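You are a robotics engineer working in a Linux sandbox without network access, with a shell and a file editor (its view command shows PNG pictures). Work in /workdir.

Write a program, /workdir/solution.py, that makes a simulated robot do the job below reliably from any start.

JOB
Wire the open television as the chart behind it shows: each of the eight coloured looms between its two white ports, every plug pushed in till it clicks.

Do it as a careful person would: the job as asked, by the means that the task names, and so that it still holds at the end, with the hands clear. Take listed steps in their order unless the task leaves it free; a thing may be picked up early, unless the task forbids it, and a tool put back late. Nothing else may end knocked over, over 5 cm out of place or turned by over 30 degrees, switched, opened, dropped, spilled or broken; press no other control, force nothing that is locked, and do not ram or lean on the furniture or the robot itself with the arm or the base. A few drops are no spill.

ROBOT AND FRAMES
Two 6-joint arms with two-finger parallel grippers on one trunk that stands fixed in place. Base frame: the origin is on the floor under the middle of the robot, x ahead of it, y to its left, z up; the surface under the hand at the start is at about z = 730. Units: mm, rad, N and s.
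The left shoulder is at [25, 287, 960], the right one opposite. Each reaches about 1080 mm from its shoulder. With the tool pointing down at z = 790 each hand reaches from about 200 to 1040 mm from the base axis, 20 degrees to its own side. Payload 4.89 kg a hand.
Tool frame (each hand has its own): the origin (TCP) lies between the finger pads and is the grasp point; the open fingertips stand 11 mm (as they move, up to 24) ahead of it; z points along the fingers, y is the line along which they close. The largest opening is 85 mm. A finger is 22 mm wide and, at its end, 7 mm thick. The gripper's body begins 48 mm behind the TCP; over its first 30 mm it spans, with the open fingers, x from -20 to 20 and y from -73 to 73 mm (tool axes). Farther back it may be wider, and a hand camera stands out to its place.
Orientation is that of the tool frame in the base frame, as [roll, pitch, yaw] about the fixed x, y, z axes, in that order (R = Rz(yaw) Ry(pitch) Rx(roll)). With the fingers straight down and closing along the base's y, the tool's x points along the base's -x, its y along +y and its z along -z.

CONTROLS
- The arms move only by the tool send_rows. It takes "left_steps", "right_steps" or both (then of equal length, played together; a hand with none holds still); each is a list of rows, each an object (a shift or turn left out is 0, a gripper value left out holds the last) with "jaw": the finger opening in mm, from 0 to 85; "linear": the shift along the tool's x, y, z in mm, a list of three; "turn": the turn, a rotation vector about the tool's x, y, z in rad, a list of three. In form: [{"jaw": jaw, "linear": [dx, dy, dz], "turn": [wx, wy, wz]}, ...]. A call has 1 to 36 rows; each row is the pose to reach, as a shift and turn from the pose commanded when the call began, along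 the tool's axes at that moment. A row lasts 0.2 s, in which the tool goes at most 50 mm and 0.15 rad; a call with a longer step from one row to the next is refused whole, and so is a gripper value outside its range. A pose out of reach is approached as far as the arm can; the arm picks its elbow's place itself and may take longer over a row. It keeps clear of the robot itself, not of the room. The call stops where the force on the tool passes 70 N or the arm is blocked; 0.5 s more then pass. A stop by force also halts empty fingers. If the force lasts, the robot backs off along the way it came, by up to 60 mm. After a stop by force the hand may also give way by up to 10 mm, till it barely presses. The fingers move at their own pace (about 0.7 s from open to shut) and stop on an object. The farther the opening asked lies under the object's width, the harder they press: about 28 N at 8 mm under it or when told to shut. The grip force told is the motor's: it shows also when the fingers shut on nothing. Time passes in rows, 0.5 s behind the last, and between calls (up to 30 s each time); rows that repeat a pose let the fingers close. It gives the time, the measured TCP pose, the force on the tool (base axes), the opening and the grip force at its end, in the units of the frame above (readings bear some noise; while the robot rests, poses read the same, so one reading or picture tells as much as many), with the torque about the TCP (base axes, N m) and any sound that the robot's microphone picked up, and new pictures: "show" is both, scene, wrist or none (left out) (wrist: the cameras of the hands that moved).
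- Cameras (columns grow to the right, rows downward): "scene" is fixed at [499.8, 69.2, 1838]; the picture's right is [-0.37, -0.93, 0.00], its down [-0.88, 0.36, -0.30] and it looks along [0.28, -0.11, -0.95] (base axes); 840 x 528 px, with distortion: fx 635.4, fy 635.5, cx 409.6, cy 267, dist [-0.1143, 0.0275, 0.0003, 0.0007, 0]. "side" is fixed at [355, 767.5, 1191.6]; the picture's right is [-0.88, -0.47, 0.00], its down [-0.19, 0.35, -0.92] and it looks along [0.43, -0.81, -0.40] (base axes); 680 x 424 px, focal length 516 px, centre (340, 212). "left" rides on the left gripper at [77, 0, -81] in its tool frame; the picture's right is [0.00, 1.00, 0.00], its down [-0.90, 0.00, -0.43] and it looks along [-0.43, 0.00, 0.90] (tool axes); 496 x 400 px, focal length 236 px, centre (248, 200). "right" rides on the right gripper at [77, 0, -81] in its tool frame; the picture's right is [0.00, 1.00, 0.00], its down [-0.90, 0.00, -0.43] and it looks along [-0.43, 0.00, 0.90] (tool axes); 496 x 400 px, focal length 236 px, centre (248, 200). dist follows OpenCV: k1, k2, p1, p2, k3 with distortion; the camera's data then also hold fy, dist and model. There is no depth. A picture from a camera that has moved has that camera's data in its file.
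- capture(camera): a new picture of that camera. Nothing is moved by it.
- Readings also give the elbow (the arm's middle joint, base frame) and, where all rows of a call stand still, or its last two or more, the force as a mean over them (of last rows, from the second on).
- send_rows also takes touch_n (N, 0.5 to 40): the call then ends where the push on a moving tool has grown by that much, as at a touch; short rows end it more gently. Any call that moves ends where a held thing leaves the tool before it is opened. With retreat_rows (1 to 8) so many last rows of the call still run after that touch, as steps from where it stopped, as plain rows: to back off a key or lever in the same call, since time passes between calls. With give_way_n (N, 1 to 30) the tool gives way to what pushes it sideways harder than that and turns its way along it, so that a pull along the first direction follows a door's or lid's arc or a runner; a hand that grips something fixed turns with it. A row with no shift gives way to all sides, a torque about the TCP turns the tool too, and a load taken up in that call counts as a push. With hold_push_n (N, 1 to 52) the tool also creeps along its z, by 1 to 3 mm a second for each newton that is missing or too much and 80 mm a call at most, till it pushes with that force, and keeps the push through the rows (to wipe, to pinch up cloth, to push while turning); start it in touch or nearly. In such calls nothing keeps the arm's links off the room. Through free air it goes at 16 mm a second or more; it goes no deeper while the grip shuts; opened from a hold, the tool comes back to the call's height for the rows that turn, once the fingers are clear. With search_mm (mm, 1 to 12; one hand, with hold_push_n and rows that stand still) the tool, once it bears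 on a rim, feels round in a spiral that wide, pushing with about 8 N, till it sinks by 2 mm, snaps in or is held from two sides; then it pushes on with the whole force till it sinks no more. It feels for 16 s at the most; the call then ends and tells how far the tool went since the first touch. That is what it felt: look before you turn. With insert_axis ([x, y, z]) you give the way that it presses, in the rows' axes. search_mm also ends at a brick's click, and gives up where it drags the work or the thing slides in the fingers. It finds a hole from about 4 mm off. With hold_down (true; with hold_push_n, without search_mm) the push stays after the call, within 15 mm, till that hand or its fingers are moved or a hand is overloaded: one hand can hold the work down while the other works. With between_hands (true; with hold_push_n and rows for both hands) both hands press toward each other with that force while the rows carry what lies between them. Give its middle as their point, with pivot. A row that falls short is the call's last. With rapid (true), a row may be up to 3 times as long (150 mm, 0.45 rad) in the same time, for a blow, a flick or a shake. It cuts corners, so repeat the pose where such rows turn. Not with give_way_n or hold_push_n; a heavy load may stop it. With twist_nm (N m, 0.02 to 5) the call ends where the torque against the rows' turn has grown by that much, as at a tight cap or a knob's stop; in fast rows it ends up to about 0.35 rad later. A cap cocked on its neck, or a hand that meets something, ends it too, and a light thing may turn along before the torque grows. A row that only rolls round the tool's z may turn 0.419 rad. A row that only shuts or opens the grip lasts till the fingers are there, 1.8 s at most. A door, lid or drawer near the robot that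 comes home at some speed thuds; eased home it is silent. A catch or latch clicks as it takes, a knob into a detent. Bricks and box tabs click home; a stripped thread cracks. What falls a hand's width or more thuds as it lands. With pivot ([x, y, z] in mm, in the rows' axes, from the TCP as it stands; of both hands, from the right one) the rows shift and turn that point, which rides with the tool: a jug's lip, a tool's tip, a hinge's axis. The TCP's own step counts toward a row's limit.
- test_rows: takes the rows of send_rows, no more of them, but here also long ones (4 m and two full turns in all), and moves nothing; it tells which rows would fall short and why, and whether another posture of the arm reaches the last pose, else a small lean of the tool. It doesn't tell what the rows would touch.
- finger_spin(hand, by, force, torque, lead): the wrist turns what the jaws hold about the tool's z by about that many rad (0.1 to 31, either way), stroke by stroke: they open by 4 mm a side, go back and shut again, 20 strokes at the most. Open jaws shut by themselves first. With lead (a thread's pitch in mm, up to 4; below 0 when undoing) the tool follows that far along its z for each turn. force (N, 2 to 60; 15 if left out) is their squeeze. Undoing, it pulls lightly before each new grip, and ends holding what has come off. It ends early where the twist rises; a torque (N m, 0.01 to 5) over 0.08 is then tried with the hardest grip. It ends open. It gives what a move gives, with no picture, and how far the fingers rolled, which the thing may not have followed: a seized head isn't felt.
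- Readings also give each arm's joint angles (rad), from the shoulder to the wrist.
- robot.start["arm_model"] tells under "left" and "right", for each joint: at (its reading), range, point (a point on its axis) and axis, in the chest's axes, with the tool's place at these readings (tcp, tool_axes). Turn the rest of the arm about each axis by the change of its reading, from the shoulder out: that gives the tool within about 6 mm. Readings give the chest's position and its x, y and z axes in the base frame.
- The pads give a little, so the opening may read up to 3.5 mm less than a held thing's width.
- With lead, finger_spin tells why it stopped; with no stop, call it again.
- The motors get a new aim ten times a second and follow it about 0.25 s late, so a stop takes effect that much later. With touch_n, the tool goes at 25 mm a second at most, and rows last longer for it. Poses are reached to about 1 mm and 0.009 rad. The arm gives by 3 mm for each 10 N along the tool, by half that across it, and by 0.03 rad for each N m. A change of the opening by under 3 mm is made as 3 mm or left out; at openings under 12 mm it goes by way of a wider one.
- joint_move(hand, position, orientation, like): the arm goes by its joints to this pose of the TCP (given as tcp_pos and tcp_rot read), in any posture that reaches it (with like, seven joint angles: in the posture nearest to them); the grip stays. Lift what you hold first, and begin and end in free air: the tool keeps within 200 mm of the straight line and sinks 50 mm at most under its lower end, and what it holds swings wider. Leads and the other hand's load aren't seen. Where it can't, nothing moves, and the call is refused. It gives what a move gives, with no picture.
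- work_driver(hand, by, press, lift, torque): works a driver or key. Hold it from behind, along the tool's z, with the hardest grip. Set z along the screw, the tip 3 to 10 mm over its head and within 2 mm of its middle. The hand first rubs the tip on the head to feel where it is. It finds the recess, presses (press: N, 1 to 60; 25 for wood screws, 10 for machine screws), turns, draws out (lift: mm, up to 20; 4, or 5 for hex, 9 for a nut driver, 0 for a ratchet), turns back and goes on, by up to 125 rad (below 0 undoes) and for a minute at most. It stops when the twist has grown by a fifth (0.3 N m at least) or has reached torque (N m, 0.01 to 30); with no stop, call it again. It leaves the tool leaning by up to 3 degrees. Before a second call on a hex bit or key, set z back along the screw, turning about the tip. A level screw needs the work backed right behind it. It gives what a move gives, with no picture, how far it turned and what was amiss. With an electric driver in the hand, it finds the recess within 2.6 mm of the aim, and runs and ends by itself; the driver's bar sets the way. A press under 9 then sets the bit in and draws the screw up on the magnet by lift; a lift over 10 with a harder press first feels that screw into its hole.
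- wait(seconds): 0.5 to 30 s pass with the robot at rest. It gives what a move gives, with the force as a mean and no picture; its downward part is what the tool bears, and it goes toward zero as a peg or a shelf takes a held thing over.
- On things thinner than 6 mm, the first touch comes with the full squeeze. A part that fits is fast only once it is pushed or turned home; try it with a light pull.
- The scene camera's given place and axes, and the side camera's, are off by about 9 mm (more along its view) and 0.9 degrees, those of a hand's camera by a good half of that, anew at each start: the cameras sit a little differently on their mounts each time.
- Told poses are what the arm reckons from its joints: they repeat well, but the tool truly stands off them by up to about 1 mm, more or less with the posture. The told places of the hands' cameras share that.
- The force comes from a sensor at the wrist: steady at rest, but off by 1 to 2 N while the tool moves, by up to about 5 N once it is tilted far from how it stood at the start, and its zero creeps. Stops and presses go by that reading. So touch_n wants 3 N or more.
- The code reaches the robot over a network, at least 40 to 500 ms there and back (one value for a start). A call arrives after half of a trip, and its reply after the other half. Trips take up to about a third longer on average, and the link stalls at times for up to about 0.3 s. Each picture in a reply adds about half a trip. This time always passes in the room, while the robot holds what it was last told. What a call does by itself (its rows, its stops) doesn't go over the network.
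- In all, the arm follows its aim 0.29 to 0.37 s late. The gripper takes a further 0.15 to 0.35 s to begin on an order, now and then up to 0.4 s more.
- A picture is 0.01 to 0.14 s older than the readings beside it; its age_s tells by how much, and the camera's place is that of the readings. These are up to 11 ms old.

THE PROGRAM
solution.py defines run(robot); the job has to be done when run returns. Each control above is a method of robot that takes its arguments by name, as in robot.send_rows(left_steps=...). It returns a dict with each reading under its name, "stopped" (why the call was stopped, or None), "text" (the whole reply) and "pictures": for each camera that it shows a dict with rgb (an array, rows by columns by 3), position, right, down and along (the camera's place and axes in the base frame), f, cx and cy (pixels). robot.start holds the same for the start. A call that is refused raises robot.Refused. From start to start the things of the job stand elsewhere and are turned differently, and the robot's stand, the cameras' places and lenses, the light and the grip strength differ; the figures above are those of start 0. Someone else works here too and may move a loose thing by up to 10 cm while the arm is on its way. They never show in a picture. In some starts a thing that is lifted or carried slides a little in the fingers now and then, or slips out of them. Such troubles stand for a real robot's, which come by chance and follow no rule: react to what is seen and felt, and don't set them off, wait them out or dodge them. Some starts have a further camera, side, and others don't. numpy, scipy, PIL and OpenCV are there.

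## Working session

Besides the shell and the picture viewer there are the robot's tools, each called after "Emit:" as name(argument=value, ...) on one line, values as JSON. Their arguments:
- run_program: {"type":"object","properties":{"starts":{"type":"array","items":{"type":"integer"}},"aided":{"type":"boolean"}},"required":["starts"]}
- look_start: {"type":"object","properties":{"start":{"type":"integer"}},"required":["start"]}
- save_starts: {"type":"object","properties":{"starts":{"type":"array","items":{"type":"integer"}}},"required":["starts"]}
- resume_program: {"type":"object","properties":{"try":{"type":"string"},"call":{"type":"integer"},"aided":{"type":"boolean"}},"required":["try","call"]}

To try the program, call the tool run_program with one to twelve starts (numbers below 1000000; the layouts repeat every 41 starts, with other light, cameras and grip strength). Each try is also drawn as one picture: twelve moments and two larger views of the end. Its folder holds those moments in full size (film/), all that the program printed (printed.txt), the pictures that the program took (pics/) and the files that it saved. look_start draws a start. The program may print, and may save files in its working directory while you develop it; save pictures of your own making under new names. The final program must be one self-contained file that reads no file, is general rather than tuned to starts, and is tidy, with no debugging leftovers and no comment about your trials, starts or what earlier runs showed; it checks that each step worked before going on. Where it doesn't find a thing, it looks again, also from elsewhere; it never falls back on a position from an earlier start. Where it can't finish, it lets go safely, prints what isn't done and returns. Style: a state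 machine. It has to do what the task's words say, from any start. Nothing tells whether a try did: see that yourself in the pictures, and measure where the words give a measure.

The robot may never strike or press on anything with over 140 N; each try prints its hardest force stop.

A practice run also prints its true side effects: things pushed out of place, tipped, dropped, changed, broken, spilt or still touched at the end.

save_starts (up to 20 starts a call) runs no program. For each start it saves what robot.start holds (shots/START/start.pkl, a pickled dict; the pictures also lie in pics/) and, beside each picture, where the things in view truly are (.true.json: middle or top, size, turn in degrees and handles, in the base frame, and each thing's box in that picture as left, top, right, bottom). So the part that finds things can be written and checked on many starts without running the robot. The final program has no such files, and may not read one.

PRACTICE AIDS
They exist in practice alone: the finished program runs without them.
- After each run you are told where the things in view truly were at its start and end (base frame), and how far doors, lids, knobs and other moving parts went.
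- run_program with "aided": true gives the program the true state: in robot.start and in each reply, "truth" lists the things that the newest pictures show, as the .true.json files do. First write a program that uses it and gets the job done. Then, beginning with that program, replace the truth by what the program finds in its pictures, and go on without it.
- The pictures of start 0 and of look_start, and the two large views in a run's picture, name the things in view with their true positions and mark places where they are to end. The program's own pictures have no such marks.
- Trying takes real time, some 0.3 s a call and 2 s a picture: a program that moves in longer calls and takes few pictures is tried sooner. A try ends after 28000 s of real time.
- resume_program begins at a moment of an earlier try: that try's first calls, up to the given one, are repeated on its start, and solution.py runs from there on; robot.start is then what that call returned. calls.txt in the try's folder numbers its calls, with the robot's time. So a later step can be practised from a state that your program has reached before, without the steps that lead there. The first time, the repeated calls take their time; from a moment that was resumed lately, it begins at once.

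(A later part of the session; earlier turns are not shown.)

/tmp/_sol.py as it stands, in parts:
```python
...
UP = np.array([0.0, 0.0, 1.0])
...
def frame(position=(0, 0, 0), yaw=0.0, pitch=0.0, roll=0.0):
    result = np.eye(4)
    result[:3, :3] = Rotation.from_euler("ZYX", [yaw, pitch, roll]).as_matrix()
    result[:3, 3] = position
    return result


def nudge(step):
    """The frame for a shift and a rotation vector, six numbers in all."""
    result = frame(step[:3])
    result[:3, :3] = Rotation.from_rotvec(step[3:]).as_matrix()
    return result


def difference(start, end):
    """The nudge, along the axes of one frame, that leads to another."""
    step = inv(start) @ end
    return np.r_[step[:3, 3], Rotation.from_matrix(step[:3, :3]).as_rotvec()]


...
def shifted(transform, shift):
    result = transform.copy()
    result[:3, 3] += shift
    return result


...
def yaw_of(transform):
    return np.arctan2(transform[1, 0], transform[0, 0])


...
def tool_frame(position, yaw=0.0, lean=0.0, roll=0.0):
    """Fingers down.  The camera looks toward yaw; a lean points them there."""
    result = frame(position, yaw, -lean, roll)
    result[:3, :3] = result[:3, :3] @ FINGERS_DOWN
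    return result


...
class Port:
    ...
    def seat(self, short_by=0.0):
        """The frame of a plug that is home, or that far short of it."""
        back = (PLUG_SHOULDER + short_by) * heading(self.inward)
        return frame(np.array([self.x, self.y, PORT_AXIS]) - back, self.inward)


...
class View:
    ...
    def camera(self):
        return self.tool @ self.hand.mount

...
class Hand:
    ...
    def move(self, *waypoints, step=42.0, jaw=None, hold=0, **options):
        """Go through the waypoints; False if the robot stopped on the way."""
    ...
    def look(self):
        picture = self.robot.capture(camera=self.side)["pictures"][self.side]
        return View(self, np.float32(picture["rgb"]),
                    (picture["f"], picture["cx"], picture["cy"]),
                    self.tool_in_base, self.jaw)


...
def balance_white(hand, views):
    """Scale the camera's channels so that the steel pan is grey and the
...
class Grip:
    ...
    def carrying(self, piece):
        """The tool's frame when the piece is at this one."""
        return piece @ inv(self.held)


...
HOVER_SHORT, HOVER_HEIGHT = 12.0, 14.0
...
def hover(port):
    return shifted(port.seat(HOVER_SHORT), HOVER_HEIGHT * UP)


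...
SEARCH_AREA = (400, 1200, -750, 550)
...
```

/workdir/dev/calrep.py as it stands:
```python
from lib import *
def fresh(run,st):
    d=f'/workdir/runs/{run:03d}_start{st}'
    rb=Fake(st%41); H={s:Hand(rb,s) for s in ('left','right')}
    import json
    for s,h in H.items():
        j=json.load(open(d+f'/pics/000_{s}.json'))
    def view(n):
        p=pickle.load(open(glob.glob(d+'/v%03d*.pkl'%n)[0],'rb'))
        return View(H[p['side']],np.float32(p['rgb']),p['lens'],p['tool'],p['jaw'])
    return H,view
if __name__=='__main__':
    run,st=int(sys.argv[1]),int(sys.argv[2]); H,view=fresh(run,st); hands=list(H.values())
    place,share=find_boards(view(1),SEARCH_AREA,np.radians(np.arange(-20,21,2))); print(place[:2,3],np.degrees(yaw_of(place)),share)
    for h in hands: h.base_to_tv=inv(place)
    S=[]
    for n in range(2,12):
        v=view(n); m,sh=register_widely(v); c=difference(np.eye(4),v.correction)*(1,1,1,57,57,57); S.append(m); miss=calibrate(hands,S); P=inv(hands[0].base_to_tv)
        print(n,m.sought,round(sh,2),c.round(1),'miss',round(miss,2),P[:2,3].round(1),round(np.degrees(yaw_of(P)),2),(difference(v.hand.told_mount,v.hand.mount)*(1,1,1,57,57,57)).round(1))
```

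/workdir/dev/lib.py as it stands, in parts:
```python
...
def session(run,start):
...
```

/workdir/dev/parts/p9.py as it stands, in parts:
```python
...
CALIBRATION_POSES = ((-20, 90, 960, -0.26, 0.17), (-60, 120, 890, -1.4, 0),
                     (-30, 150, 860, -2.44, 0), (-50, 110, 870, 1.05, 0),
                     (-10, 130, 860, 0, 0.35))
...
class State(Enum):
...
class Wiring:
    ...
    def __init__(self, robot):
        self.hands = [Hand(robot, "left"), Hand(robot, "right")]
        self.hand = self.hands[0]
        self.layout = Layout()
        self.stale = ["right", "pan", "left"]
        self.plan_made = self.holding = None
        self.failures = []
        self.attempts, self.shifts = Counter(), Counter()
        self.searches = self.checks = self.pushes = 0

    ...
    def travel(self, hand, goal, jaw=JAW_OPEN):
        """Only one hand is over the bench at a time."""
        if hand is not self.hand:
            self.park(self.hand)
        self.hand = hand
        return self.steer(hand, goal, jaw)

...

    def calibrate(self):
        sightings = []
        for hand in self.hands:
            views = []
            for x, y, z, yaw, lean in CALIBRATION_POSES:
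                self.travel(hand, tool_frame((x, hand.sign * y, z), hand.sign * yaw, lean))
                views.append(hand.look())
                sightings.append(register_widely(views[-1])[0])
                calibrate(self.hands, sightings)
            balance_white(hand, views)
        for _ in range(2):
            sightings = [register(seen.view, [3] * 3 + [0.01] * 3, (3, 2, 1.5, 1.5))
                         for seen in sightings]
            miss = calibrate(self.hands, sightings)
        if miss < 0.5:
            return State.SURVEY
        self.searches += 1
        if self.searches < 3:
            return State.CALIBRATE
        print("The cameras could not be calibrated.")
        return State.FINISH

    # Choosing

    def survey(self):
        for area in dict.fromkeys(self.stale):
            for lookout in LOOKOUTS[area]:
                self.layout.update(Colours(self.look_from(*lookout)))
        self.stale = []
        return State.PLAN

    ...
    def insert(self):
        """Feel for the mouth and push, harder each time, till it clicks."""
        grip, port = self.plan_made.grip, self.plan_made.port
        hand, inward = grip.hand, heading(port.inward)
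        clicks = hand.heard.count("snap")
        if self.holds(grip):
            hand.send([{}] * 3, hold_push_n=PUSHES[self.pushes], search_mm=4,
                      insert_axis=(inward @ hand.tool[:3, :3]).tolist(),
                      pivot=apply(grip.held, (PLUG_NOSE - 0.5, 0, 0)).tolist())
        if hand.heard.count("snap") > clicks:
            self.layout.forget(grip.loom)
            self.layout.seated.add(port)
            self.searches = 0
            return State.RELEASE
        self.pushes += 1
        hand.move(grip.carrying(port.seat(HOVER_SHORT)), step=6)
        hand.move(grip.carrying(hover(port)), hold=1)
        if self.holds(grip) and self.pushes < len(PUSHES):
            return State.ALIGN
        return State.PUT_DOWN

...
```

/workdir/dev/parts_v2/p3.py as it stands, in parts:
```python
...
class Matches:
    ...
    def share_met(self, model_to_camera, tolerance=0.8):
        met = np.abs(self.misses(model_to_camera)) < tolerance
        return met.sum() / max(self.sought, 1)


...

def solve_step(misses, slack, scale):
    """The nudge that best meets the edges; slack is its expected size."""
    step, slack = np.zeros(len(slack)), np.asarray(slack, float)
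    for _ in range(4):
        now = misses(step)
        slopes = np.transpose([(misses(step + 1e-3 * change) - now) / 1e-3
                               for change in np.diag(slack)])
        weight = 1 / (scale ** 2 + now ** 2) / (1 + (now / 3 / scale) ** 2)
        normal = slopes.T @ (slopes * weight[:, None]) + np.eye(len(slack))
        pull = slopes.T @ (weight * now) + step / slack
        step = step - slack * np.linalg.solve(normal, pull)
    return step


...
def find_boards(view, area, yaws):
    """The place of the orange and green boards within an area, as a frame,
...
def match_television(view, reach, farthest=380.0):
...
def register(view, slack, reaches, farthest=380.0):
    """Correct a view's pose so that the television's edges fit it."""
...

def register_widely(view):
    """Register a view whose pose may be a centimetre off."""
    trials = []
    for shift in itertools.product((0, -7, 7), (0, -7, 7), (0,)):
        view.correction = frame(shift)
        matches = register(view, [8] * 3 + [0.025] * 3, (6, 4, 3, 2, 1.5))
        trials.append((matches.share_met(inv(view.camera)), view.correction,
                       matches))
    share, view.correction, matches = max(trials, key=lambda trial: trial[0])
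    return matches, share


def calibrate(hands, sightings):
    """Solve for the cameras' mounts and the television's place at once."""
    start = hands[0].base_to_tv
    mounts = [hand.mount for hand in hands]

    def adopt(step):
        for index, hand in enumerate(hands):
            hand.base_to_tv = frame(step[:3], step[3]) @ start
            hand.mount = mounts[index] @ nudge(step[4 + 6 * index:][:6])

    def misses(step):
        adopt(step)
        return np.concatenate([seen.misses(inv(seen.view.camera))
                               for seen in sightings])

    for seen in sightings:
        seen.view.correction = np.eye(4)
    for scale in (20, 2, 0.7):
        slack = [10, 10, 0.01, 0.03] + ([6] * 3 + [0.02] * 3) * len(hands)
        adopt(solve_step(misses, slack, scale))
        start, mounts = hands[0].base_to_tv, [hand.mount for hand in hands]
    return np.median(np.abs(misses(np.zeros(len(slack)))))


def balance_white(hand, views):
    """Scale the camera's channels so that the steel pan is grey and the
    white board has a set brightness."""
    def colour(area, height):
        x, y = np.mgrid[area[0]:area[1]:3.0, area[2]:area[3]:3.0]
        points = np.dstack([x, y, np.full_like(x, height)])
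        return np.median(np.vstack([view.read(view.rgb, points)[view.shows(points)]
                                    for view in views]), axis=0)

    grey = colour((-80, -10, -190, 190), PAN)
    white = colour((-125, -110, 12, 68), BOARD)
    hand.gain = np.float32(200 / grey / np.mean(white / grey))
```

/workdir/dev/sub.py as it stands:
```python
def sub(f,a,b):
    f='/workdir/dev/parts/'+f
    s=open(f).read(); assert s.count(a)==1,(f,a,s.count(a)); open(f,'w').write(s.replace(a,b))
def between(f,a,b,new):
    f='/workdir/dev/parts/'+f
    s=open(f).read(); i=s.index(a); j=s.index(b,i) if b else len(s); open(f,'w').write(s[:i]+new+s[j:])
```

```bash
cd /workdir/dev; cat parts/p4.py parts/p5.py parts/p6.py
```

```text
# ------------------------------------------------------- seeing the looms

HIDDEN, ON_BENCH, ON_PAN = range(3)
NO_LOOM, UNSEEN = -1, -2
SHEENS = (0, 45)
COARSEST_SCALE = 0.7


def floor_image(view):
    """For each pixel, whether it shows the bench, the pan or neither."""
    image = np.full(view.clear.shape, HIDDEN, np.uint8)
    to_camera = inv(view.camera)

    def paint(corners, value):
        view.paint(image, apply(to_camera, corners), value)

    paint(box_corners(BENCH_AREA[:2], BENCH_AREA[2:], (BENCH,)), ON_BENCH)
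    chart = box_corners((0, 20), (-CHART_HALF, CHART_HALF), (BENCH, CHART_TOP))
    chart[:, 0] += CHART_FOOT + CHART_SLOPE * (chart[:, 2] - BENCH)
    paint(chart, HIDDEN)
    paint(box_corners(CASE[:2], CASE[2:], (BENCH, PAN)), HIDDEN)
    paint(box_corners(PAN_AREA[:2], PAN_AREA[2:], (PAN,)), ON_PAN)
    for (x0, x1, y0, y1), foot, top in SOLIDS:
        paint(box_corners((x0 - 1, x1 + 1), (y0 - 1, y1 + 1), (foot, top)), HIDDEN)
    image[view.clear == 0] = HIDDEN
    return image


def floor_colour(rgb, floor):
    """The colour that the bare floor would have at each pixel."""
    result = np.full_like(rgb, 100)
    tint = chroma(rgb)
    shown = [kind for kind in (ON_BENCH, ON_PAN) if np.sum(floor == kind) > 300]
    for kind in sorted(shown, key=lambda kind: -np.sum(floor == kind)):
        area = floor == kind
        bare = area & (norm(tint - np.median(tint[area], axis=0), axis=2) < 0.13)
        weighted = np.dstack([rgb * bare[..., None], bare]).astype(np.float32)
        spread = (cv2.GaussianBlur(weighted, (0, 0), 6)
                  + 0.02 * cv2.blur(weighted, (91, 91))
                  + 1e-4 * weighted.mean(axis=(0, 1)))
        colour = spread[..., :3] / (spread[..., 3:] + 1e-9)
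        fresh = area | (result == 100).all(axis=2)
        result[fresh] = colour[fresh]
    return result


def shade_image(ground, floor):
    """How much of the usual light falls on the floor at each pixel."""
    light, shade = ground.sum(axis=2), np.ones(floor.shape, np.float32)
    for area in (floor == ON_BENCH, floor == ON_PAN):
        if area.any():
            shade[area] = np.clip(light[area] / np.median(light[area]) / 0.8, 0.45, 1)
    return shade[..., None]


class Colours:
    """A view taken apart: each pixel as a blend of one loom and the floor."""

    def __init__(self, view):
        self.view, self.floor = view, floor_image(view)
        rows, columns = np.indices(self.floor.shape)
        self.spots = view.locate(columns, rows, PLUG_HALF
                                 + np.where(self.floor == ON_BENCH, BENCH, PAN))
        self.scale = view.scale(self.spots)
        rgb = cv2.GaussianBlur(view.rgb, (0, 0), 0.7) * view.hand.gain
        ground = floor_colour(rgb, self.floor)
        shade = shade_image(ground, self.floor)
        rgb, ground = rgb / shade, ground / shade

        def extended(colour):
            """A fourth channel asks that the shares add up to about one."""
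            return np.concatenate([colour, np.full_like(colour[..., :1], 22)], -1)

        def dot(a, b):
            return np.einsum("...i,...i", a, b)

        rgb, ground = extended(rgb), extended(ground)
        gg, gp, pp = dot(ground, ground), dot(ground, rgb), dot(rgb, rgb)
        shares, misfits = [], []
        for loom, sheen in itertools.product(LOOMS, SHEENS):
            colour = extended(np.float32(loom.colour) + sheen)
            cc, cg, cp = colour @ colour, ground @ colour, rgb @ colour
            bare = np.maximum((cc * gp - cg * cp) / (cc * gg - cg * cg), 0)
            own = np.maximum((cp - bare * cg) / cc, 0)
            share = own / (own + bare + 1e-6)
            misfit = np.sqrt(np.maximum(pp - own * cp - bare * gp, 0))
            shares.append(share)
            misfits.append(np.where(share > (0.7 if sheen else 0), misfit, np.inf))
        shares, misfits = (np.reshape(stack, (len(LOOMS), len(SHEENS), *gg.shape))
                           for stack in (shares, misfits))
        shares = np.where(misfits[:, 0] <= misfits[:, 1], shares[:, 0], shares[:, 1])
        misfits = misfits.min(axis=1)
        plain = np.sqrt(np.maximum(pp - gp * gp / gg, 0))
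        coloured = (plain > 9) & (rgb[..., :3].max(axis=2) > 34)
        fits = coloured & (misfits < np.minimum(misfits.min(axis=0) + 5,
                                                0.7 * plain))
        self.shares = np.float32(shares * fits)
        best = misfits.argmin(axis=0)
        share = np.take_along_axis(self.shares, best[None], axis=0)[0]
        self.labels = np.where(share > 0.35, best, NO_LOOM)

    def likeness(self, loom):
        return self.shares[LOOMS.index(loom)]


# ------------------------------------------------------- seeing the plugs

STRIP_FROM, STRIP_TO = -2.45, 2.9
BEVEL = 0.2


def plug_boxes(loom):
    """The low and high corners of a plug's body and of its nose."""
    half = loom.width / 2
    return np.array([[(PLUG_REAR, -half, -PLUG_HALF), (PLUG_SHOULDER, half, PLUG_HALF)],
                     [(PLUG_SHOULDER, 1.5 - half, -NOSE_HALF),
                      (PLUG_NOSE, half - 1.5, NOSE_HALF)]])


def crossings(points, eye, box):
    """Whether each point's line of sight meets a box before or behind it."""
    sight = points - eye + 1e-6
    near, far = (box[0] + 0.05 - eye) / sight, (box[1] - 0.05 - eye) / sight
    enter = np.minimum(near, far).max(axis=1)
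    meets = enter < np.maximum(near, far).min(axis=1)
    return meets & (enter < 1), meets & (enter >= 1)


def plug_edges(loom, eye, with_strips):
    """A plug's edges as they show from an eye, given in the plug's frame,
    and which of their points are in sight."""
    edges, axes = Edges(), np.eye(3)
    boxes = plug_boxes(loom) + [[[BEVEL], [-BEVEL]], [[0], [0]]]
    for box, (i, j, k) in itertools.product(boxes, ((0, 1, 2), (1, 2, 0), (2, 0, 1))):
        for high_j, high_k in itertools.product((0, 1), (0, 1)):
            start = box[0].copy()
            start[[j, k]] = box[high_j, j], box[high_k, k]
            end = start + axes[i] * (box[1, i] - box[0, i])
            faces = axes[[j, k]] * [[2 * high_j - 1], [2 * high_k - 1]]
            facing = faces @ (eye - start) / norm(eye - start)
            if facing.max() > 0 and not 0 < facing.min() < 0.2:
                edges.add(start + axes[i], end - axes[i], -faces[facing.argmin()],
                          ANY if facing.min() > 0 else OUTLINE, spacing=1.2)
    top = np.sign(eye[2]) * PLUG_HALF
    pitch = loom.width / (loom.pins + 1)
    for y in (np.arange(loom.pins) - (loom.pins - 1) / 2) * pitch:
        if with_strips:
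            for x in (STRIP_FROM, STRIP_TO):
                edges.add((x, y - 0.1, top), (x, y + 0.1, top), axes[0], ANY)
    edges.close()
    visible = np.ones(len(edges.points), bool)
    for box in boxes:
        before, behind = crossings(edges.points, eye, box)
        visible &= ~before
        edges.kind[behind] = ANY
    x, y, z = edges.points.T
    wires = (x < PLUG_REAR + 0.5) & (np.abs(y) < loom.width / 2 - 1.5) & (z * top < 0)
    return edges, visible & ~wires


def match_plug(colours, loom, plug, reach, held=False):
    view = colours.view
    eye = apply(inv(plug), view.camera[:3, 3])
    edges, visible = plug_edges(loom, eye, norm(eye) < 210 and reach <= 2)
    if not held:
        visible &= view.shows(apply(plug, edges.points))
    return match_edges(view, edges, visible, inv(view.camera) @ plug, reach,
                       colours.likeness(loom))


def fit_plug(pictures, loom, guess, slack, reaches=(3, 2, 1.5, 1.5), held=False):
    """Refine a plug's frame in one or more pictures.  Also gives the share
    of its edges that were met."""
    plug = guess
    for reach in reaches:
        found = [(match_plug(colours, loom, plug, reach, held),
                  inv(colours.view.camera)) for colours in pictures]
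        plug = guess @ nudge(solve_step(
            lambda step: np.concatenate([matches.misses(camera @ guess @ nudge(step))
                                         for matches, camera in found]),
            slack, scale=reach / 2.5))
    met = sum(matches.share_met(camera @ plug) * matches.sought
              for matches, camera in found)
    return plug, met / max(sum(matches.sought for matches, _ in found), 40)


def plug_evidence(colours, loom):
    """An image: +1 for the loom, -1 for anything else, 0 where hidden."""
    own = np.uint8(colours.likeness(loom) > 0.45)
    own = cv2.morphologyEx(own, cv2.MORPH_CLOSE, np.ones((5, 5), np.uint8))
    evidence = np.float32(own) * 2 - 1
    evidence[colours.floor == HIDDEN] *= 0.3
    evidence[colours.view.clear == 0] = 0
    return evidence


def plug_pattern(view, loom, plug, corner, size):
    """How a plug, the wires behind it and the ground around it would count."""
    body, nose = (box_corners(*box.T) for box in plug_boxes(loom))
    half = loom.width / 2
    around = box_corners((PLUG_REAR - 3, PLUG_NOSE + 7), (-half - 3, half + 3), (-5, 5))
    wake = box_corners((PLUG_REAR - 9, PLUG_REAR), (1 - half, half - 1), (-5, 3))
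    wires = np.vstack([box_corners((PLUG_REAR,), (3 - half, half - 3), (0, 2)),
                       box_corners((PLUG_REAR - 9,), (-1, 1), (-1, 1))])
    strips = box_corners((STRIP_FROM - 0.5, STRIP_TO + 0.5), (1 - half, half - 1), (PLUG_HALF,))
    pattern = np.zeros((size, size), np.float32)
    for corners, value in ((around, -0.7), (wake, 0), (wires, 0.7), (nose, 1), (body, 1),
                           (strips, 0)):
        outline = view.project(apply(plug, corners)) - corner
        cv2.fillConvexPoly(pattern, cv2.convexHull(np.int32(outline * 8)), value, shift=3)
    return pattern


def cord_behind(colours, loom, plug):
    """How much more of the loom's colour trails behind a plug than ahead."""
    radius, angle = np.mgrid[17:36:3.0, -0.5:0.51:0.04]
    fan = np.dstack([radius * np.cos(angle), radius * np.sin(angle), 0 * angle - 2])
    behind, ahead = (
        np.minimum(colours.view.read(colours.likeness(loom), apply(plug, fan * (way, 1, 1)))
                   .max(axis=1), 0.5).mean() for way in (-1, 1))
    return 2 * (behind - ahead)


def seek_plug(colours, loom, spot, evidence, radius=9.0):
    """The best frame for a plug that lies near a spot, and how well its
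    outline agrees with the picture."""
    view = colours.view
    middle = np.array([spot[0], spot[1], floor_height(*spot[:2]) + PLUG_HALF])
    scale, centre = view.scale(middle), view.project(middle)
    half, play = int(34 * scale), int(radius * scale)
    size = 2 * half + 1
    area = cv2.warpAffine(evidence, np.c_[np.eye(2), half + play - centre],
                          (size + 2 * play,) * 2)
    trials = []
    for yaw in np.radians(np.arange(0, 360, 10)):
        pattern = plug_pattern(view, loom, frame(middle, yaw), centre - half, size)
        scores = cv2.matchTemplate(area, pattern, cv2.TM_CCORR) / np.abs(pattern).sum()
        _, score, _, place = cv2.minMaxLoc(scores)
        plug = frame(view.locate(*(centre + place - play), middle[2]), yaw)
        trials.append((score + 0.2 * cord_behind(colours, loom, plug), plug, score))
    return max(trials, key=lambda trial: trial[0])[1:]


def colour_agrees(view, loom, plug):
    """Whether the plain part of a plug's top has this loom's colour."""
    patch = box_corners((-10.5, -8, -5.5), (-3, 0, 3), (np.sign(plug[2, 2]) * PLUG_HALF,))
    if abs(roll_of(plug)) > np.pi / 4:
        patch = box_corners((-9, -4, 1), (np.sign(plug[2, 1]) * loom.width / 2,), (-2, 0, 2))
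    seen = np.median(view.read(view.rgb, apply(plug, patch)), axis=0) * view.hand.gain

    def unlikeness(other):
        colours = np.add(other.colour, np.linspace(0, SHEENS[1], 4)[:, None])
        tint = np.arcsinh(chroma(seen) / 0.6) - np.arcsinh(chroma(colours) / 0.6)
        light = 0.5 * np.log((seen.sum() + 1) / colours.sum(axis=1))
        return norm(np.c_[tint, light], axis=1).min()

    return unlikeness(loom) < min(map(unlikeness, LOOMS)) + 0.08


def plug_corners(loom, plug, margin=0.0):
    half = loom.width / 2 + margin
    return apply(plug, box_corners((PLUG_REAR - margin, PLUG_NOSE + margin),
                                   (-half, half), (-PLUG_HALF, PLUG_HALF)))


def in_sight(view, loom, plug, margin):
    return (view.shows(plug_corners(loom, plug, margin)).all()
            and view.scale(plug[:3, 3]) > COARSEST_SCALE)


@dataclass(eq=False)
class Plug:
    """A loose plug, as last seen."""
    loom: Loom
    frame: np.ndarray
    score: float


def plug_candidates(colours, loom, taken):
    """What could be plugs of a loom, apart from those at the frames that are
    taken.  A plug is thicker than its cord."""
    view, evidence = colours.view, plug_evidence(colours, loom)
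    thickness = cv2.distanceTransform(np.uint8(evidence > 0), cv2.DIST_L2, 5) / colours.scale
    thickness[(colours.floor == HIDDEN) | (colours.scale < COARSEST_SCALE)] = 0
    for _ in range(5):
        _, peak, _, pixel = cv2.minMaxLoc(thickness)
        if peak < 3.4:
            break
        spot, scale = colours.spots[pixel[::-1]], colours.scale[pixel[::-1]]
        cv2.circle(thickness, pixel, int(15 * scale), 0, -1)
        if any(distance(frame(spot), other) < 22 for other in taken):
            continue
        guess, score = seek_plug(colours, loom, spot, evidence, 11)
        if score > 0.28:
            plug, met = fit_plug([colours], loom, guess, [2, 2, 0.1, 1e-3, 1e-3, 0.1], (2, 1.5))
            if score + met > 0.65 and colour_agrees(view, loom, plug):
                yield Plug(loom, plug, score + met)


def find_plugs(colours, looms, taken):
    """The plugs that a picture shows whole, the clearest first."""
    found = []
    candidates = [plug for loom in looms for plug in plug_candidates(colours, loom, taken)]
    for plug in sorted(candidates, key=lambda plug: -plug.score):
        if all(distance(plug.frame, other.frame) > (24 if other.loom is plug.loom else 11)
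               for other in found):
            found.append(plug)
    return [plug for plug in found if in_sight(colours.view, plug.loom, plug.frame, 2)]


def measure_plug(pictures, loom, near):
    """A plug's place and tilt from two close pictures; None if it is gone."""
    found = [seek_plug(colours, loom, near[:3, 3], plug_evidence(colours, loom), 14)
             for colours in pictures]
    if min(score for _, score in found) < 0.3:
        return None
    eyes = [colours.view.camera[:3, 3] for colours in pictures]
    rays = [(plug[:3, 3] - eye) / norm(plug[:3, 3] - eye)
            for (plug, _), eye in zip(found, eyes)]
    across = [np.eye(3) - np.outer(ray, ray) for ray in rays]
    middle = np.linalg.solve(sum(across), sum(a @ eye for a, eye in zip(across, eyes)))
    best, score = max(found, key=lambda entry: entry[1])

    def fit(guess):
        return fit_plug(pictures, loom, guess, [3, 3, 1.5, 0.15, 0.1, 0.15])

    fits = [fit(best)] + [fit(frame(middle, yaw_of(best), pitch)) for pitch in (0, -0.2, 0.2)]
    if max(met for _, met in fits) < 0.75:
        for tilts in itertools.product((-0.3, 0, 0.3), (-0.6, -0.2, 0, 0.2, 0.6),
                                       (0, -0.45, 0.45, -1.1, 1.1, np.pi / 2)):
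            plug, met = fit(frame(middle, yaw_of(best) + tilts[0], *tilts[1:]))
            fits.append((plug, met - 0.1))
    plug, met = max(fits, key=lambda entry: entry[1])
    if met < 0.3 or not colour_agrees(pictures[-1].view, loom, plug):
        return None
    return Plug(loom, plug, score + met)



def stands_out(pictures, loom, port):
    """How far a plug stands out of its port; infinite if it is not there."""
    seat, results = port.seat(), []
    for colours in pictures:
        if in_sight(colours.view, loom, seat, 0) and colours.view.scale(seat[:3, 3]) > 1.05:
            plug, met = fit_plug([colours], loom, seat, [3, 0.4, 0.2, 0.02, 0.02, 0.05],
                                 (6, 4, 2, 1.5))
            there = met > 0.2 and colour_agrees(colours.view, loom, plug)
            results.append(-difference(seat, plug)[0] if there else np.inf)
    return min(results, default=0.0)


# -------------------------------------------------------------- the layout

CELL = 1.5


class Layout:
    """What is known of the looms: the ports that are filled, the loose plugs,
    a map of the colours on the floor, and the cords traced on that map."""

    def __init__(self):
        x, y = np.mgrid[BENCH_AREA[0]:BENCH_AREA[1]:CELL,
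                        BENCH_AREA[2]:BENCH_AREA[3]:CELL]
        self.points = np.dstack([x, y, floor_height(x, y) + CORD / 2])
        self.floor = np.where(within(CASE, x, y), ON_PAN, ON_BENCH)
        self.bare = (within(PAN_AREA, x, y) | ~within(CASE, x, y))
        self.bare &= within(BENCH_AREA, x, y, -CELL)
        for rectangle, _, _ in SOLIDS:
            self.bare &= ~within(rectangle, x, y)
        self.labels = np.full(x.shape, UNSEEN)
        self.seated, self.plugs, self.cords = set(), [], {}

    def cells(self, points):
        index = np.rint((np.asarray(points)[..., :2] - self.points[0, 0, :2]) / CELL)
        index = np.clip(index, 0, np.subtract(self.labels.shape, 1)).astype(int)
        return index[..., 0], index[..., 1]

    def seats(self, loom):
        return [port.seat() for port in loom.ports if port in self.seated]

    def open_ports(self, loom):
        return [port for port in loom.ports if port not in self.seated]

    def loose(self, loom):
        return [plug for plug in self.plugs if plug.loom is loom]

    def ends(self, loom):
        return self.seats(loom) + [plug.frame for plug in self.loose(loom)]

    def add(self, plug):
        """A new sighting replaces older ones at that place, and the poorest
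        if the loom would have more than two plugs."""
        rivals = [old for old in self.loose(plug.loom)
                  if distance(old.frame, plug.frame) > 24]
        rivals = sorted([plug, *rivals], key=lambda rival: -rival.score)
        self.plugs = [old for old in self.plugs if old.loom is not plug.loom]
        self.plugs += rivals[:len(self.open_ports(plug.loom))]

    def forget(self, loom):
        self.plugs = [plug for plug in self.plugs if plug.loom is not loom]
        self.labels[self.labels == LOOMS.index(loom)] = UNSEEN

    def update(self, colours):
        view = colours.view
        floor, labels = (view.read(np.int16(image), self.points, cv2.INTER_NEAREST)
                         for image in (colours.floor, colours.labels))
        seen = (floor == self.floor) & (view.scale(self.points) > COARSEST_SCALE)
        self.labels[seen] = labels[seen]
        self.plugs = [plug for plug in self.plugs
                      if not in_sight(view, plug.loom, plug.frame, 5)]
        for plug in find_plugs(colours, filter(self.open_ports, LOOMS),
                               [port.seat() for port in self.seated]):
            self.add(plug)

    def trace_cords(self):
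        self.cords = {loom: self.trace(loom) for loom in LOOMS if self.ends(loom)}

    def trace(self, loom):
        """The points of a cord from its first known end to the other, or as
        far as it can be followed."""
        own = self.labels == LOOMS.index(loom)
        middle = np.minimum(ndimage.gaussian_filter(np.float32(own), 0.8) / 0.8, 1)
        toll = (1 + (1 - middle) * np.where(self.labels == NO_LOOM, 9, 3)).ravel()
        width = own.shape[1]
        steps = {1: 1.0, width - 1: 1.41, width: 1.0, width + 1: 1.41}
        graph = sparse.diags([(toll[:-k] + toll[k:]) * length * CELL / 2
                              for k, length in steps.items()], list(steps), format="csr")
        roots = [np.ravel_multi_index(self.cells(apply(end, (PLUG_REAR - 2, 0, 0))), own.shape)
                 for end in self.ends(loom)]
        costs, previous = dijkstra(graph, False, roots[0], True, limit=5 * loom.span)
        points = self.points.reshape(-1, 3)
        if len(roots) > 1 and np.isfinite(costs[roots[1]]):
            path = [roots[1]]
        else:
            gain = norm(points - points[roots[0]], axis=1) - 0.3 * costs
            path = [gain.argmax()]
        while previous[path[-1]] >= 0:
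            path.append(previous[path[-1]])
        return ndimage.gaussian_filter1d(points[path[::-1]], 2, axis=0, mode="nearest")

    def outline(self, loom):
        """Points along a loom's cord and over its plugs."""
        x, y = np.mgrid[PLUG_REAR:PLUG_NOSE:2.0, 2 - loom.width / 2:loom.width / 2 - 1:2.0]
        face = np.dstack([x, y, 0 * x]).reshape(-1, 3)
        return np.vstack([self.cords.get(loom, np.empty((0, 3))),
                          *[apply(end, face) for end in self.ends(loom)]])

    def covering(self, upper, lower):
        """The point at which one loom lies on another, if it does.  Where
        two looms meet, the upper one's colour shows."""
        one, other = self.outline(upper), self.outline(lower)
        meet = cdist(one[:, :2], other[:, :2]) < 2
        points = np.vstack([one[meet.any(axis=1)], other[meet.any(axis=0)]])
        above, below = (self.labels[self.cells(points)] == LOOMS.index(loom)
                        for loom in (upper, lower))
        return points[above].mean(axis=0) if above.sum() > 1.5 * below.sum() + 1 else None

    def covers(self, loom):
        """The unwired looms that lie on this one, and where they do."""
        points = {other: self.covering(other, loom) for other in LOOMS
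                  if other is not loom and self.open_ports(other)}
        return {other: point for other, point in points.items() if point is not None}

    def room(self, loom):
        """Two maps of distances: to the nearest solid thing or plug of
        another loom, and to the nearest cord of another loom."""
        plugs, cords = np.ones((2, *self.labels.shape), bool)
        for other in LOOMS:
            for end in self.seats(other) if other is loom else self.ends(other):
                plugs[self.cells(plug_corners(other, end))] = False
            if other is not loom and other in self.cords:
                cords[self.cells(self.cords[other])] = False
        return [CELL * cv2.distanceTransform(np.uint8(free), cv2.DIST_L2, 5)
                for free in (plugs & self.bare, cords)]
```

```bash
cd /workdir/dev; time python calrep.py 15 12; cat u.py | head -50; ls /workdir/runs | tr '\n' ' '; ls /workdir/shots | wc -l
```

```text
[ 822.5 -165. ] 0.0 0.6220588235294118
2 225 0.56 [ 9.5  6.7 -4.5  1.7 -0.8 -0.2] miss 0.23 [ 828.6 -175.6] 0.11 [ 3.1 -2.  -2.6 -0.8 -1.8 -1.4]
3 209 0.38 [ 0.1  5.   1.   0.3 -0.3  0.2] miss 0.3 [ 828.  -172.5] 0.61 [ 6.7 -4.9 -3.4 -1.  -1.9 -1.8]
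4 257 0.23 [-8.8 -0.7 -3.1  0.5  1.4  0.3] miss 0.66 [ 841.2 -172.4] 4.67 [ 2.1  2.1  0.1 -0.8  0.2 -5.4]
5 89 0.61 [ 4.3 -4.5  1.3 -0.1  1.  -0.5] miss 0.66 [ 845.9 -171.7] 6.79 [-1.2  2.2  1.4 -1.   1.3 -7.1]
6 168 0.52 [ 4.8 -4.3 -4.  -0.8  1.3 -0.8] miss 0.79 [ 845.7 -170.8] 6.82 [-3.5  1.9  1.4 -0.9  1.8 -7.1]
7 234 0.24 [ 1.   2.1  2.8  1.5 -1.  -0.5] miss 0.69 [ 845.8 -170.8] 6.85 [ 3.  -5.1  3.9 -1.2 -1.2 -1.2]
8 239 0.29 [ 1.3 -1.7 -0.3  0.8  0.2 -0.3] miss 0.68 [ 844.2 -171.2] 6.14 [ 2.7 -5.2  2.2 -1.  -1.3 -0.8]
9 280 0.24 [ 4.7 -3.9 -3.5 -0.9  0.2 -0.6] miss 0.77 [ 844.  -171.4] 6.01 [ 2.1 -4.4  2.2 -0.7 -1.2 -0.7]
10 116 0.28 [-5.1  3.9 -1.9  0.7  2.5  0.2] miss 0.78 [ 843.6 -171.5] 5.84 [ 4.  -4.1  1.9 -0.6 -1.5 -0.6]
11 202 0.41 [-0.8  1.9  6.2  0.1 -2.7 -0.4] miss 0.81 [ 843.4 -171.5] 5.72 [ 4.7 -2.   1.6 -0.2 -1.6 -0.5]
import pickle, json, numpy as np, cv2
from PIL import Image
def load(s): return pickle.load(open(f'/workdir/shots/{s}/start.pkl','rb'))
def save(name,img): Image.fromarray(np.clip(img,0,255).astype(np.uint8)).save(f'/workdir/v/{name}.png')
def up(img,k,it=cv2.INTER_CUBIC): return cv2.resize(img,None,fx=k,fy=k,interpolation=it)
def grid(ims,n):
    h=max(i.shape[0] for i in ims); w=max(i.shape[1] for i in ims)
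    rows=(len(ims)+n-1)//n
    out=np.zeros((rows*h,n*w,3),np.uint8)
    for k,i in enumerate(ims):
        if i.ndim==2: i=np.dstack([i]*3)
        out[k//n*h:k//n*h+i.shape[0],k%n*w:k%n*w+i.shape[1]]=np.clip(i,0,255)
    return out
def label(img,t,p=(4,16),c=(255,255,0),s=0.55):
    img=np.ascontiguousarray(np.clip(img,0,255).astype(np.uint8)); cv2.putText(img,str(t),p,0,s,(0,0,0),3); cv2.putText(img,str(t),p,0,s,c,1); return img
def project(c,P):
    d=np.asarray(P,float)-c['position']
    z=d@c['along']; z=np.where(z>1,z,np.nan)
    x=d@c['right']/z; y=d@c['down']/z
    if 'dist' in c:
        k1,k2,p1,p2,k3=c['dist']; r2=x*x+y*y; g=1+k1*r2+k2*r2*r2+k3*r2**3
        x,y=x*g+2*p1*x*y+p2*(r2+2*x*x), y*g+p1*(r2+2*y*y)+2*p2*x*y
    return np.stack([c['cx']+c['f']*x,c['cy']+c.get('fy',c['f'])*y],-1)
def ortho(c,x0,x1,y0,y1,z,res=1.0):
    xs=np.arange(x1,x0,-res); ys=np.arange(y1,y0,-res)
    X,Y=np.meshgrid(xs,ys,indexing='ij')
    uv=np.nan_to_num(project(c,np.stack([X,Y,np.full_like(X,z)],-1)),nan=-9).astype(np.float32)
    return cv2.remap(c['rgb'],uv[...,0],uv[...,1],cv2.INTER_CUBIC)
def pk(run,n):
    import glob
    d=glob.glob(f'/workdir/runs/{run:03d}_*')[0]
    return pickle.load(open(f'{d}/{n}.pkl','rb'))
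def flip(i): return np.ascontiguousarray(i[::-1,::-1])
003_start0 004_start0 005_start0 006_start0 007_start0 007_start41 007_start82 008_start0 009_start1 009_start13 009_start14 009_start29 009_start31 009_start5 010_start0 010_start1 011_start0 011_start1 011_start2 011_start3 012_start0 013_start13 013_start14 013_start23 013_start29 013_start4 013_start5 013_start6 013_start7 014_start29 015_start10 015_start11 015_start12 015_start15 015_start25 015_start31 015_start33 015_start35 015_start37 015_start38 015_start8 015_start9 40
real	0m2.683s
user	0m2.750s
sys	0m0.082s
```

```bash
cd /workdir/dev; cat sub.py; cp -r parts parts_v3; python - <<'E'
from sub import *
between('parts/p3.py','def register_widely(view):','def balance_white','''def register_widely(view):
    """Register a view whose pose may be two centimetres off.  Gives the
    matches and the share of the edges that they meet."""
    across = range(-21, 22, 7)
    best = (None, -1.0)
    for shift in sorted(itertools.product(across, across, (0, -9, 9)), key=norm):
        view.correction = frame(shift)
        matches = register(view, [10] * 3 + [0.02] * 3, (6, 4, 3, 2, 1.5))
        share = matches.share_met(inv(view.camera))
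        if share > best[1]:
            best = (matches, share)
        if share > 0.75:
            break
    view.correction = np.eye(4)
    return best


def solve_mounts(hands, start, sightings):
    """Solve for the cameras' mounts and the television's place at once."""
    def adopt(step):
        for index, hand in enumerate(hands):
            hand.base_to_tv = frame(step[:3], step[3]) @ start
            hand.mount = hand.told_mount @ nudge(step[4 + 6 * index:][:6])

    def misses(step):
        adopt(step)
        return np.concatenate([seen.misses(inv(seen.view.camera)) for seen in sightings])

    for seen in sightings:
        seen.view.correction = np.eye(4)
    slack = [15, 15, 0.01, 0.04] + ([6] * 3 + [0.012] * 3) * len(hands)
    step = None
    for scale in (20, 5, 2, 0.7):
        step = solve_step(misses, slack, scale, step)
    adopt(step)


def calibrate(hands, views):
    """Fit the cameras to views of the television, the clearest views first.
    Gives the share of the edges that are met, for the poorer camera."""
    start = hands[0].base_to_tv
    for kept in (3, 4):
        sightings = []
        for hand in hands:
            found = [register_widely(view) for view in views if view.hand is hand]
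            sightings += [seen for seen, _ in sorted(found, key=lambda pair: -pair[1])[:kept]]
        solve_mounts(hands, start, sightings)
    for _ in range(2):
        solve_mounts(hands, start, [register(view, [3] * 3 + [0.01] * 3, (3, 2, 1.5, 1.5))
                                    for view in views])
    return min(np.mean([match_television(view, 1.5).share_met(inv(view.camera))
                        for view in views if view.hand is hand]) for hand in hands)


''')
sub('parts/p3.py','''def solve_step(misses, slack, scale):
    """The nudge that best meets the edges; slack is its expected size."""
    step, slack = np.zeros(len(slack)), np.asarray(slack, float)
''','''def solve_step(misses, slack, scale, guess=None):
    """The nudge that best meets the edges; slack is its expected size."""
    slack = np.asarray(slack, float)
    step = 0 * slack if guess is None else guess
''')
E
cat > caltest.py <<'E'
from calrep import *
rng=np.random.default_rng(int(sys.argv[2]) if len(sys.argv)>2 else 0); amp=float(sys.argv[1])
for run in (11,13,15):
  for d in sorted(glob.glob(f'/workdir/runs/{run:03d}_*')):
    st=int(d.split('start')[1]); H0,_=session(run,st); P0=inv(H0['left'].base_to_tv)
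    H,view=fresh(run,st); hands=list(H.values())
    for h in hands: h.mount=h.told_mount=h.told_mount@nudge(amp*rng.normal(size=6)*(3.5,3.5,5.5,.007,.007,.007))
    place,share=find_boards(view(1),SEARCH_AREA,np.radians(np.arange(-20,21,2)))
    for h in hands: h.base_to_tv=inv(place)
    t=time.time(); sh=calibrate(hands,[view(n) for n in range(2,12)]); P=inv(hands[0].base_to_tv)
    print(st,'fb',(place-P)[:2,3].round(),P[:2,3].round(1),round(np.degrees(yaw_of(P)),2),'sh %.2f t %.0f'%(sh,time.time()-t),*[np.abs(difference(H0[s].mount,H[s].mount)*(1,1,1,57,57,57)).max().round(2) for s in H],flush=True)
E
(python caltest.py 0 > /tmp/c0.txt &  python caltest.py 1.3 > /tmp/c1.txt; wait); paste /tmp/c0.txt /tmp/c1.txt | column -t -s$'\t'
```

```text
def sub(f,a,b):
    f='/workdir/dev/parts/'+f
    s=open(f).read(); assert s.count(a)==1,(f,a,s.count(a)); open(f,'w').write(s.replace(a,b))
def between(f,a,b,new):
    f='/workdir/dev/parts/'+f
    s=open(f).read(); i=s.index(a); j=s.index(b,i) if b else len(s); open(f,'w').write(s[:i]+new+s[j:])Traceback (most recent call last):
  File "<stdin>", line 2, in <module>
  File "/workdir/dev/sub.py", line 6, in between
    s=open(f).read(); i=s.index(a); j=s.index(b,i) if b else len(s); open(f,'w').write(s[:i]+new+s[j:])
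      ~~~~^^^
FileNotFoundError: [Errno 2] No such file or directory: '/workdir/dev/parts/parts/p3.py'
Traceback (most recent call last):
  File "/workdir/dev/caltest.py", line 10, in <module>
    t=time.time(); sh=calibrate(hands,[view(n) for n in range(2,12)]); P=inv(hands[0].base_to_tv)
                      ~~~~~~~~~^^^^^^^^^^^^^^^^^^^^^^^^^^^^^^^^^^^^^^
  File "/tmp/_sol.py", line 714, in calibrate
    seen.view.correction = np.eye(4)
    ^^^^^^^^^
AttributeError: 'View' object has no attribute 'view'
Traceback (most recent call last):
  File "/workdir/dev/caltest.py", line 10, in <module>
    t=time.time(); sh=calibrate(hands,[view(n) for n in range(2,12)]); P=inv(hands[0].base_to_tv)
                      ~~~~~~~~~^^^^^^^^^^^^^^^^^^^^^^^^^^^^^^^^^^^^^^
  File "/tmp/_sol.py", line 714, in calibrate
    seen.view.correction = np.eye(4)
    ^^^^^^^^^
AttributeError: 'View' object has no attribute 'view'
bash: column: command not found
```

```bash
cd /workdir/dev; python - <<'E'
from sub import *
between('p3.py','def register_widely(view):','def balance_white','''def register_widely(view):
    """Register a view whose pose may be two centimetres off.  Gives the
    matches and the share of the edges that they meet."""
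    across = range(-21, 22, 7)
    best = (None, -1.0)
    for shift in sorted(itertools.product(across, across, (0, -9, 9)), key=norm):
        view.correction = frame(shift)
        matches = register(view, [10] * 3 + [0.02] * 3, (6, 4, 3, 2, 1.5))
        share = matches.share_met(inv(view.camera))
        if share > best[1]:
            best = (matches, share)
        if share > 0.75:
            break
    view.correction = np.eye(4)
    return best


def solve_mounts(hands, start, sightings):
    """Solve for the cameras' mounts and the television's place at once."""
    def adopt(step):
        for index, hand in enumerate(hands):
            hand.base_to_tv = frame(step[:3], step[3]) @ start
            hand.mount = hand.told_mount @ nudge(step[4 + 6 * index:][:6])

    def misses(step):
        adopt(step)
        return np.concatenate([seen.misses(inv(seen.view.camera)) for seen in sightings])

    for seen in sightings:
        seen.view.correction = np.eye(4)
    slack = [15, 15, 0.01, 0.04] + ([6] * 3 + [0.012] * 3) * len(hands)
    step = None
    for scale in (20, 5, 2, 0.7):
        step = solve_step(misses, slack, scale, step)
    adopt(step)


def calibrate(hands, views):
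    """Fit the cameras to views of the television, the clearest views first.
    Gives the share of the edges that are met, for the poorer camera."""
    start = hands[0].base_to_tv
    for kept in (3, 4):
        sightings = []
        for hand in hands:
            found = [register_widely(view) for view in views if view.hand is hand]
            sightings += [seen for seen, _ in sorted(found, key=lambda pair: -pair[1])[:kept]]
        solve_mounts(hands, start, sightings)
    for _ in range(2):
        solve_mounts(hands, start, [register(view, [3] * 3 + [0.01] * 3, (3, 2, 1.5, 1.5))
                                    for view in views])
    return min(np.mean([match_television(view, 1.5).share_met(inv(view.camera))
                        for view in views if view.hand is hand]) for hand in hands)


''')
sub('p3.py','''def solve_step(misses, slack, scale):
    """The nudge that best meets the edges; slack is its expected size."""
    step, slack = np.zeros(len(slack)), np.asarray(slack, float)
''','''def solve_step(misses, slack, scale, guess=None):
    """The nudge that best meets the edges; slack is its expected size."""
    slack = np.asarray(slack, float)
    step = 0 * slack if guess is None else guess
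''')
E
export OMP_NUM_THREADS=1; (python caltest.py 0 > /tmp/c0.txt &  python caltest.py 1.3 > /tmp/c1.txt; wait); paste /tmp/c0.txt /tmp/c1.txt
```

```text
0 fb [1. 3.] [783.9 -65.3] -0.03 sh 0.79 t 4 0.06 0.3	0 fb [-1.  0.] [783.9 -65.3] -0.03 sh 0.80 t 2 0.04 0.13
1 fb [1. 2.] [783.6 -64.7] 0.02 sh 0.77 t 3 0.01 0.01	1 fb [ 4. -8.] [783.7 -64.7] 0.02 sh 0.77 t 7 0.03 0.07
2 fb [4. 3.] [783.8 -65.1] -0.07 sh 0.80 t 2 0.01 0.01	2 fb [6. 8.] [783.8 -65. ] -0.06 sh 0.80 t 7 0.01 0.01
3 fb [ 3. -0.] [784.  -64.6] 0.02 sh 0.74 t 1 0.01 0.02	3 fb [ -7. -10.] [784.1 -64.7] 0.03 sh 0.70 t 12 0.06 0.44
13 fb [4. 2.] [783.4 -64.7] 0.07 sh 0.79 t 2 0.04 0.08	13 fb [17. 10.] [783.4 -64.6] 0.08 sh 0.78 t 12 0.13 0.06
14 fb [-1.  3.] [ 834.  -115.4] -0.1 sh 0.81 t 1 0.0 0.01	14 fb [-6.  3.] [ 834.  -115.4] -0.1 sh 0.79 t 9 0.02 0.01
23 fb [-4.  0.] [ 833.7 -165.2] 0.12 sh 0.76 t 1 0.02 0.04	23 fb [-4.  5.] [ 833.7 -165.2] 0.11 sh 0.73 t 11 0.06 0.29
29 fb [9. 3.] [ 783.9 -265.2] 0.09 sh 0.79 t 2 0.01 0.01	29 fb [ 1. -2.] [ 783.9 -265.2] 0.09 sh 0.80 t 2 0.06 0.15
4 fb [3. 7.] [784.1 -64.8] 0.1 sh 0.78 t 6 0.02 0.09	4 fb [ 3. 15.] [784.1 -64.8] 0.09 sh 0.78 t 18 0.01 0.09
5 fb [4. 5.] [ 783.9 -164.9] -0.01 sh 0.77 t 8 0.01 0.04	5 fb [ 6. -8.] [ 783.9 -164.9] -0.02 sh 0.78 t 16 0.04 0.01
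6 fb [-6. -3.] [783.9 -64.5] 0.1 sh 0.72 t 6 0.03 0.02	6 fb [4. 2.] [783.9 -64.5] 0.11 sh 0.73 t 4 0.01 0.04
7 fb [1. 0.] [ 833.8 -115.5] 0.04 sh 0.64 t 6 0.05 0.09	7 fb [4. 5.] [ 833.8 -115.5] 0.05 sh 0.65 t 10 0.14 0.04
10 fb [-1.  2.] [783.9 -64.8] 0.12 sh 0.80 t 1 0.05 0.01	10 fb [-6.  2.] [783.9 -64.8] 0.12 sh 0.80 t 12 0.04 0.01
11 fb [ 1. -3.] [ 833.7 -164.9] 0.0 sh 0.78 t 8 0.01 0.06	11 fb [ 9. -0.] [ 833.7 -164.9] 0.0 sh 0.77 t 17 0.02 0.04
12 fb [-12.   0.] [ 834.1 -165.4] 0.15 sh 0.76 t 8 6.42 1.25	12 fb [-7. 10.] [ 834.1 -165.4] 0.15 sh 0.75 t 19 6.4 1.33
15 fb [1. 0.] [ 834.2 -115. ] -0.02 sh 0.80 t 1 0.01 0.03	15 fb [-7. -2.] [ 834.2 -115. ] -0.02 sh 0.78 t 5 0.03 0.03
25 fb [6. 7.] [783.6 -65. ] -0.15 sh 0.81 t 2 0.01 0.04	25 fb [1. 7.] [783.6 -65. ] -0.15 sh 0.81 t 9 0.01 0.08
31 fb [-1.  0.] [833.8 -65.2] 0.12 sh 0.79 t 2 0.01 0.11	31 fb [1. 0.] [833.8 -65.1] 0.11 sh 0.78 t 4 0.01 0.15
33 fb [4. 2.] [784.  -64.7] -0.1 sh 0.73 t 5 0.0 0.01	33 fb [-14.   2.] [784.  -64.7] -0.1 sh 0.73 t 16 0.02 0.02
35 fb [-4.  2.] [783.7 -65. ] 0.25 sh 0.80 t 3 0.02 0.02	35 fb [-4.  7.] [783.7 -65. ] 0.24 sh 0.81 t 4 0.01 0.02
37 fb [  1. -15.] [783.7 -65.2] 0.14 sh 0.76 t 13 0.01 0.06	37 fb [ 1. -2.] [783.7 -65.4] 0.16 sh 0.74 t 4 0.09 0.39
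38 fb [ 1. -5.] [833.9 -65.2] -0.07 sh 0.82 t 3 0.01 0.01	38 fb [-9.  0.] [833.9 -65.2] -0.07 sh 0.83 t 12 0.01 0.06
8 fb [ 1. -5.] [784.1 -64.9] 0.1 sh 0.79 t 7 0.01 0.03	8 fb [  8. -10.] [784.  -64.9] 0.1 sh 0.78 t 14 0.02 0.35
9 fb [-6. 10.] [ 833.8 -114.9] 0.01 sh 0.83 t 4 0.02 0.01	9 fb [-14.  10.] [ 833.7 -114.9] 0.01 sh 0.83 t 17 0.03 0.02
```

```bash
cd /workdir/dev; python - <<'E'
from sub import *
between('p9.py','    def calibrate(self):','    # Choosing','''    def calibrate(self):
        """A poor fit is tried again with pictures from a little higher up."""
        views = []
        for hand in self.hands:
            hand.mount = hand.told_mount
            for x, y, z, yaw, lean in CALIBRATION_POSES:
                position = (x, hand.sign * y, z + 12 * self.calibrations)
                self.travel(hand, tool_frame(position, hand.sign * yaw, lean))
                views.append(hand.look())
        if calibrate(self.hands, views) > 0.6 - 0.08 * self.calibrations:
            for hand in self.hands:
                balance_white(hand, [view for view in views if view.hand is hand])
            return State.SURVEY
        self.calibrations += 1
        if self.calibrations < 3:
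            return State.CALIBRATE
        print("The cameras could not be calibrated.")
        return State.FINISH

''')
sub('p9.py','self.searches = self.checks = self.pushes = 0','self.calibrations = self.searches = self.checks = self.pushes = 0')
sub('p9.py','''        hand.move(grip.carrying(port.seat(HOVER_SHORT)), step=6)
        hand.move(grip.carrying(hover(port)), hold=1)
''','''        if difference(port.seat(), hand.tool @ grip.held)[0] > 12:
            hand.move(shifted(hand.tool, 30 * UP))
        else:
            hand.move(grip.carrying(port.seat(HOVER_SHORT)), step=6, touch_n=30)
        hand.move(grip.carrying(hover(port)), hold=1, touch_n=20)
''')
E
cat replan.py; cat lg.sh; grep -n '!!' /workdir/runs/015_start25/log.txt; ls /workdir/runs/015_start25/*.pk | tail -8
```

```text
# replan.py run start snapshot-call : offline plan from a snapshot
from lib import *
import zlib
def snap(run,st,call):
    f=glob.glob(f'/workdir/runs/{run:03d}_start{st}/s{call:04d}_*.pk')[-1]
    d=pickle.loads(zlib.decompress(open(f,'rb').read())); w=Wiring.__new__(Wiring); w.hands=[]
    for v in d['hands']:
        h=Hand.__new__(Hand); vars(h).update(v); w.hands.append(h)
    w.hand=w.hands[d['hand']]; L=w.layout=Layout(); L.labels=d['labels'].astype(int)
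    L.seated={LOOMS[i].ports[j] for i,j in d['seated']}; L.plugs=[Plug(LOOMS[i],f,s) for i,f,s in d['plugs']]
    w.plan_made=None; vars(w).update(d['plain']); w.failures=[Grip(None,LOOMS[i],None,p,t,0,0) for i,p,t in d.get('failures',[])]
    for k,v in d['counters'].items(): setattr(w,k,Counter({LOOMS[i]:n for i,n in v.items()}))
    L.trace_cords(); return w
def pose(T): return f'{T[:3,3].round(1)}{rpy(T).round(0)}'
def desc(p):
    if p is None: return None
    g=p.grip; c=g.hand.coordinates(g.tool); e=p.legs[-1].frames if p.legs else [g.piece]*2
    return f"{g.loom.name} {g.hand.side[0]} {'plug' if g.plug else 'cord'} {pose(g.piece)} tool{np.degrees(c[3:]).round()} jaw{g.jaw:.0f} b{bite(g.plug,g.tool) if g.plug else 0:.2f} gc{g.cost:.1f} -> {p.port.name if p.port else e[-1][:2,3].round()} lay{np.degrees(yaw_of(e[1])):.0f} c{p.cost:.1f}"
if __name__=='__main__':
    w=snap(*map(int,sys.argv[1:4])); save('vs',showmap(w.layout,2))
    for l in w.ranking():
        t=time.time(); print(desc(w.plan_for(l,w.hands)),'%.1fs'%(time.time()-t))
#!/bin/bash
# lg.sh run start a b
awk -F'[][ ]' -v a=$3 -v b=$4 '$2>=a && $2<=b' /workdir/runs/$(printf %03d $1)_start$2/log.txt | sed -e 's/  */ /g' -e 's/\[ /[/g' -e 's/ \]/]/g' | cut -c1-${5:-200}
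54:[56 151s] !! 56:INSERT>ALIGN(green)
169:[129 349s] !! 129:INSERT>ALIGN(brown)
186:[138 371s] !! 138:PLAN>SURVEY(brown)
193:[146 390s] !! 146:PLAN>SURVEY(brown)
376:[286 771s] !! 286:INSERT>ALIGN(red)
490:[358 975s] !! 358:INSERT>ALIGN(orange)
575:[410 1113s] !! 410:PLAN>SURVEY()
582:[418 1131s] !! 418:PLAN>SURVEY()
599:[451 1205s] !! 451:PLAN>SURVEY()
/workdir/runs/015_start25/s0410_PLAN.pk
/workdir/runs/015_start25/s0410_SURVEY.pk
/workdir/runs/015_start25/s0418_PLAN.pk
/workdir/runs/015_start25/s0418_SURVEY.pk
/workdir/runs/015_start25/s0451_PLAN.pk
/workdir/runs/015_start25/s0451_SURVEY.pk
/workdir/runs/015_start25/s0483_PLAN.pk
/workdir/runs/015_start25/s0483_VERIFY.pk
```

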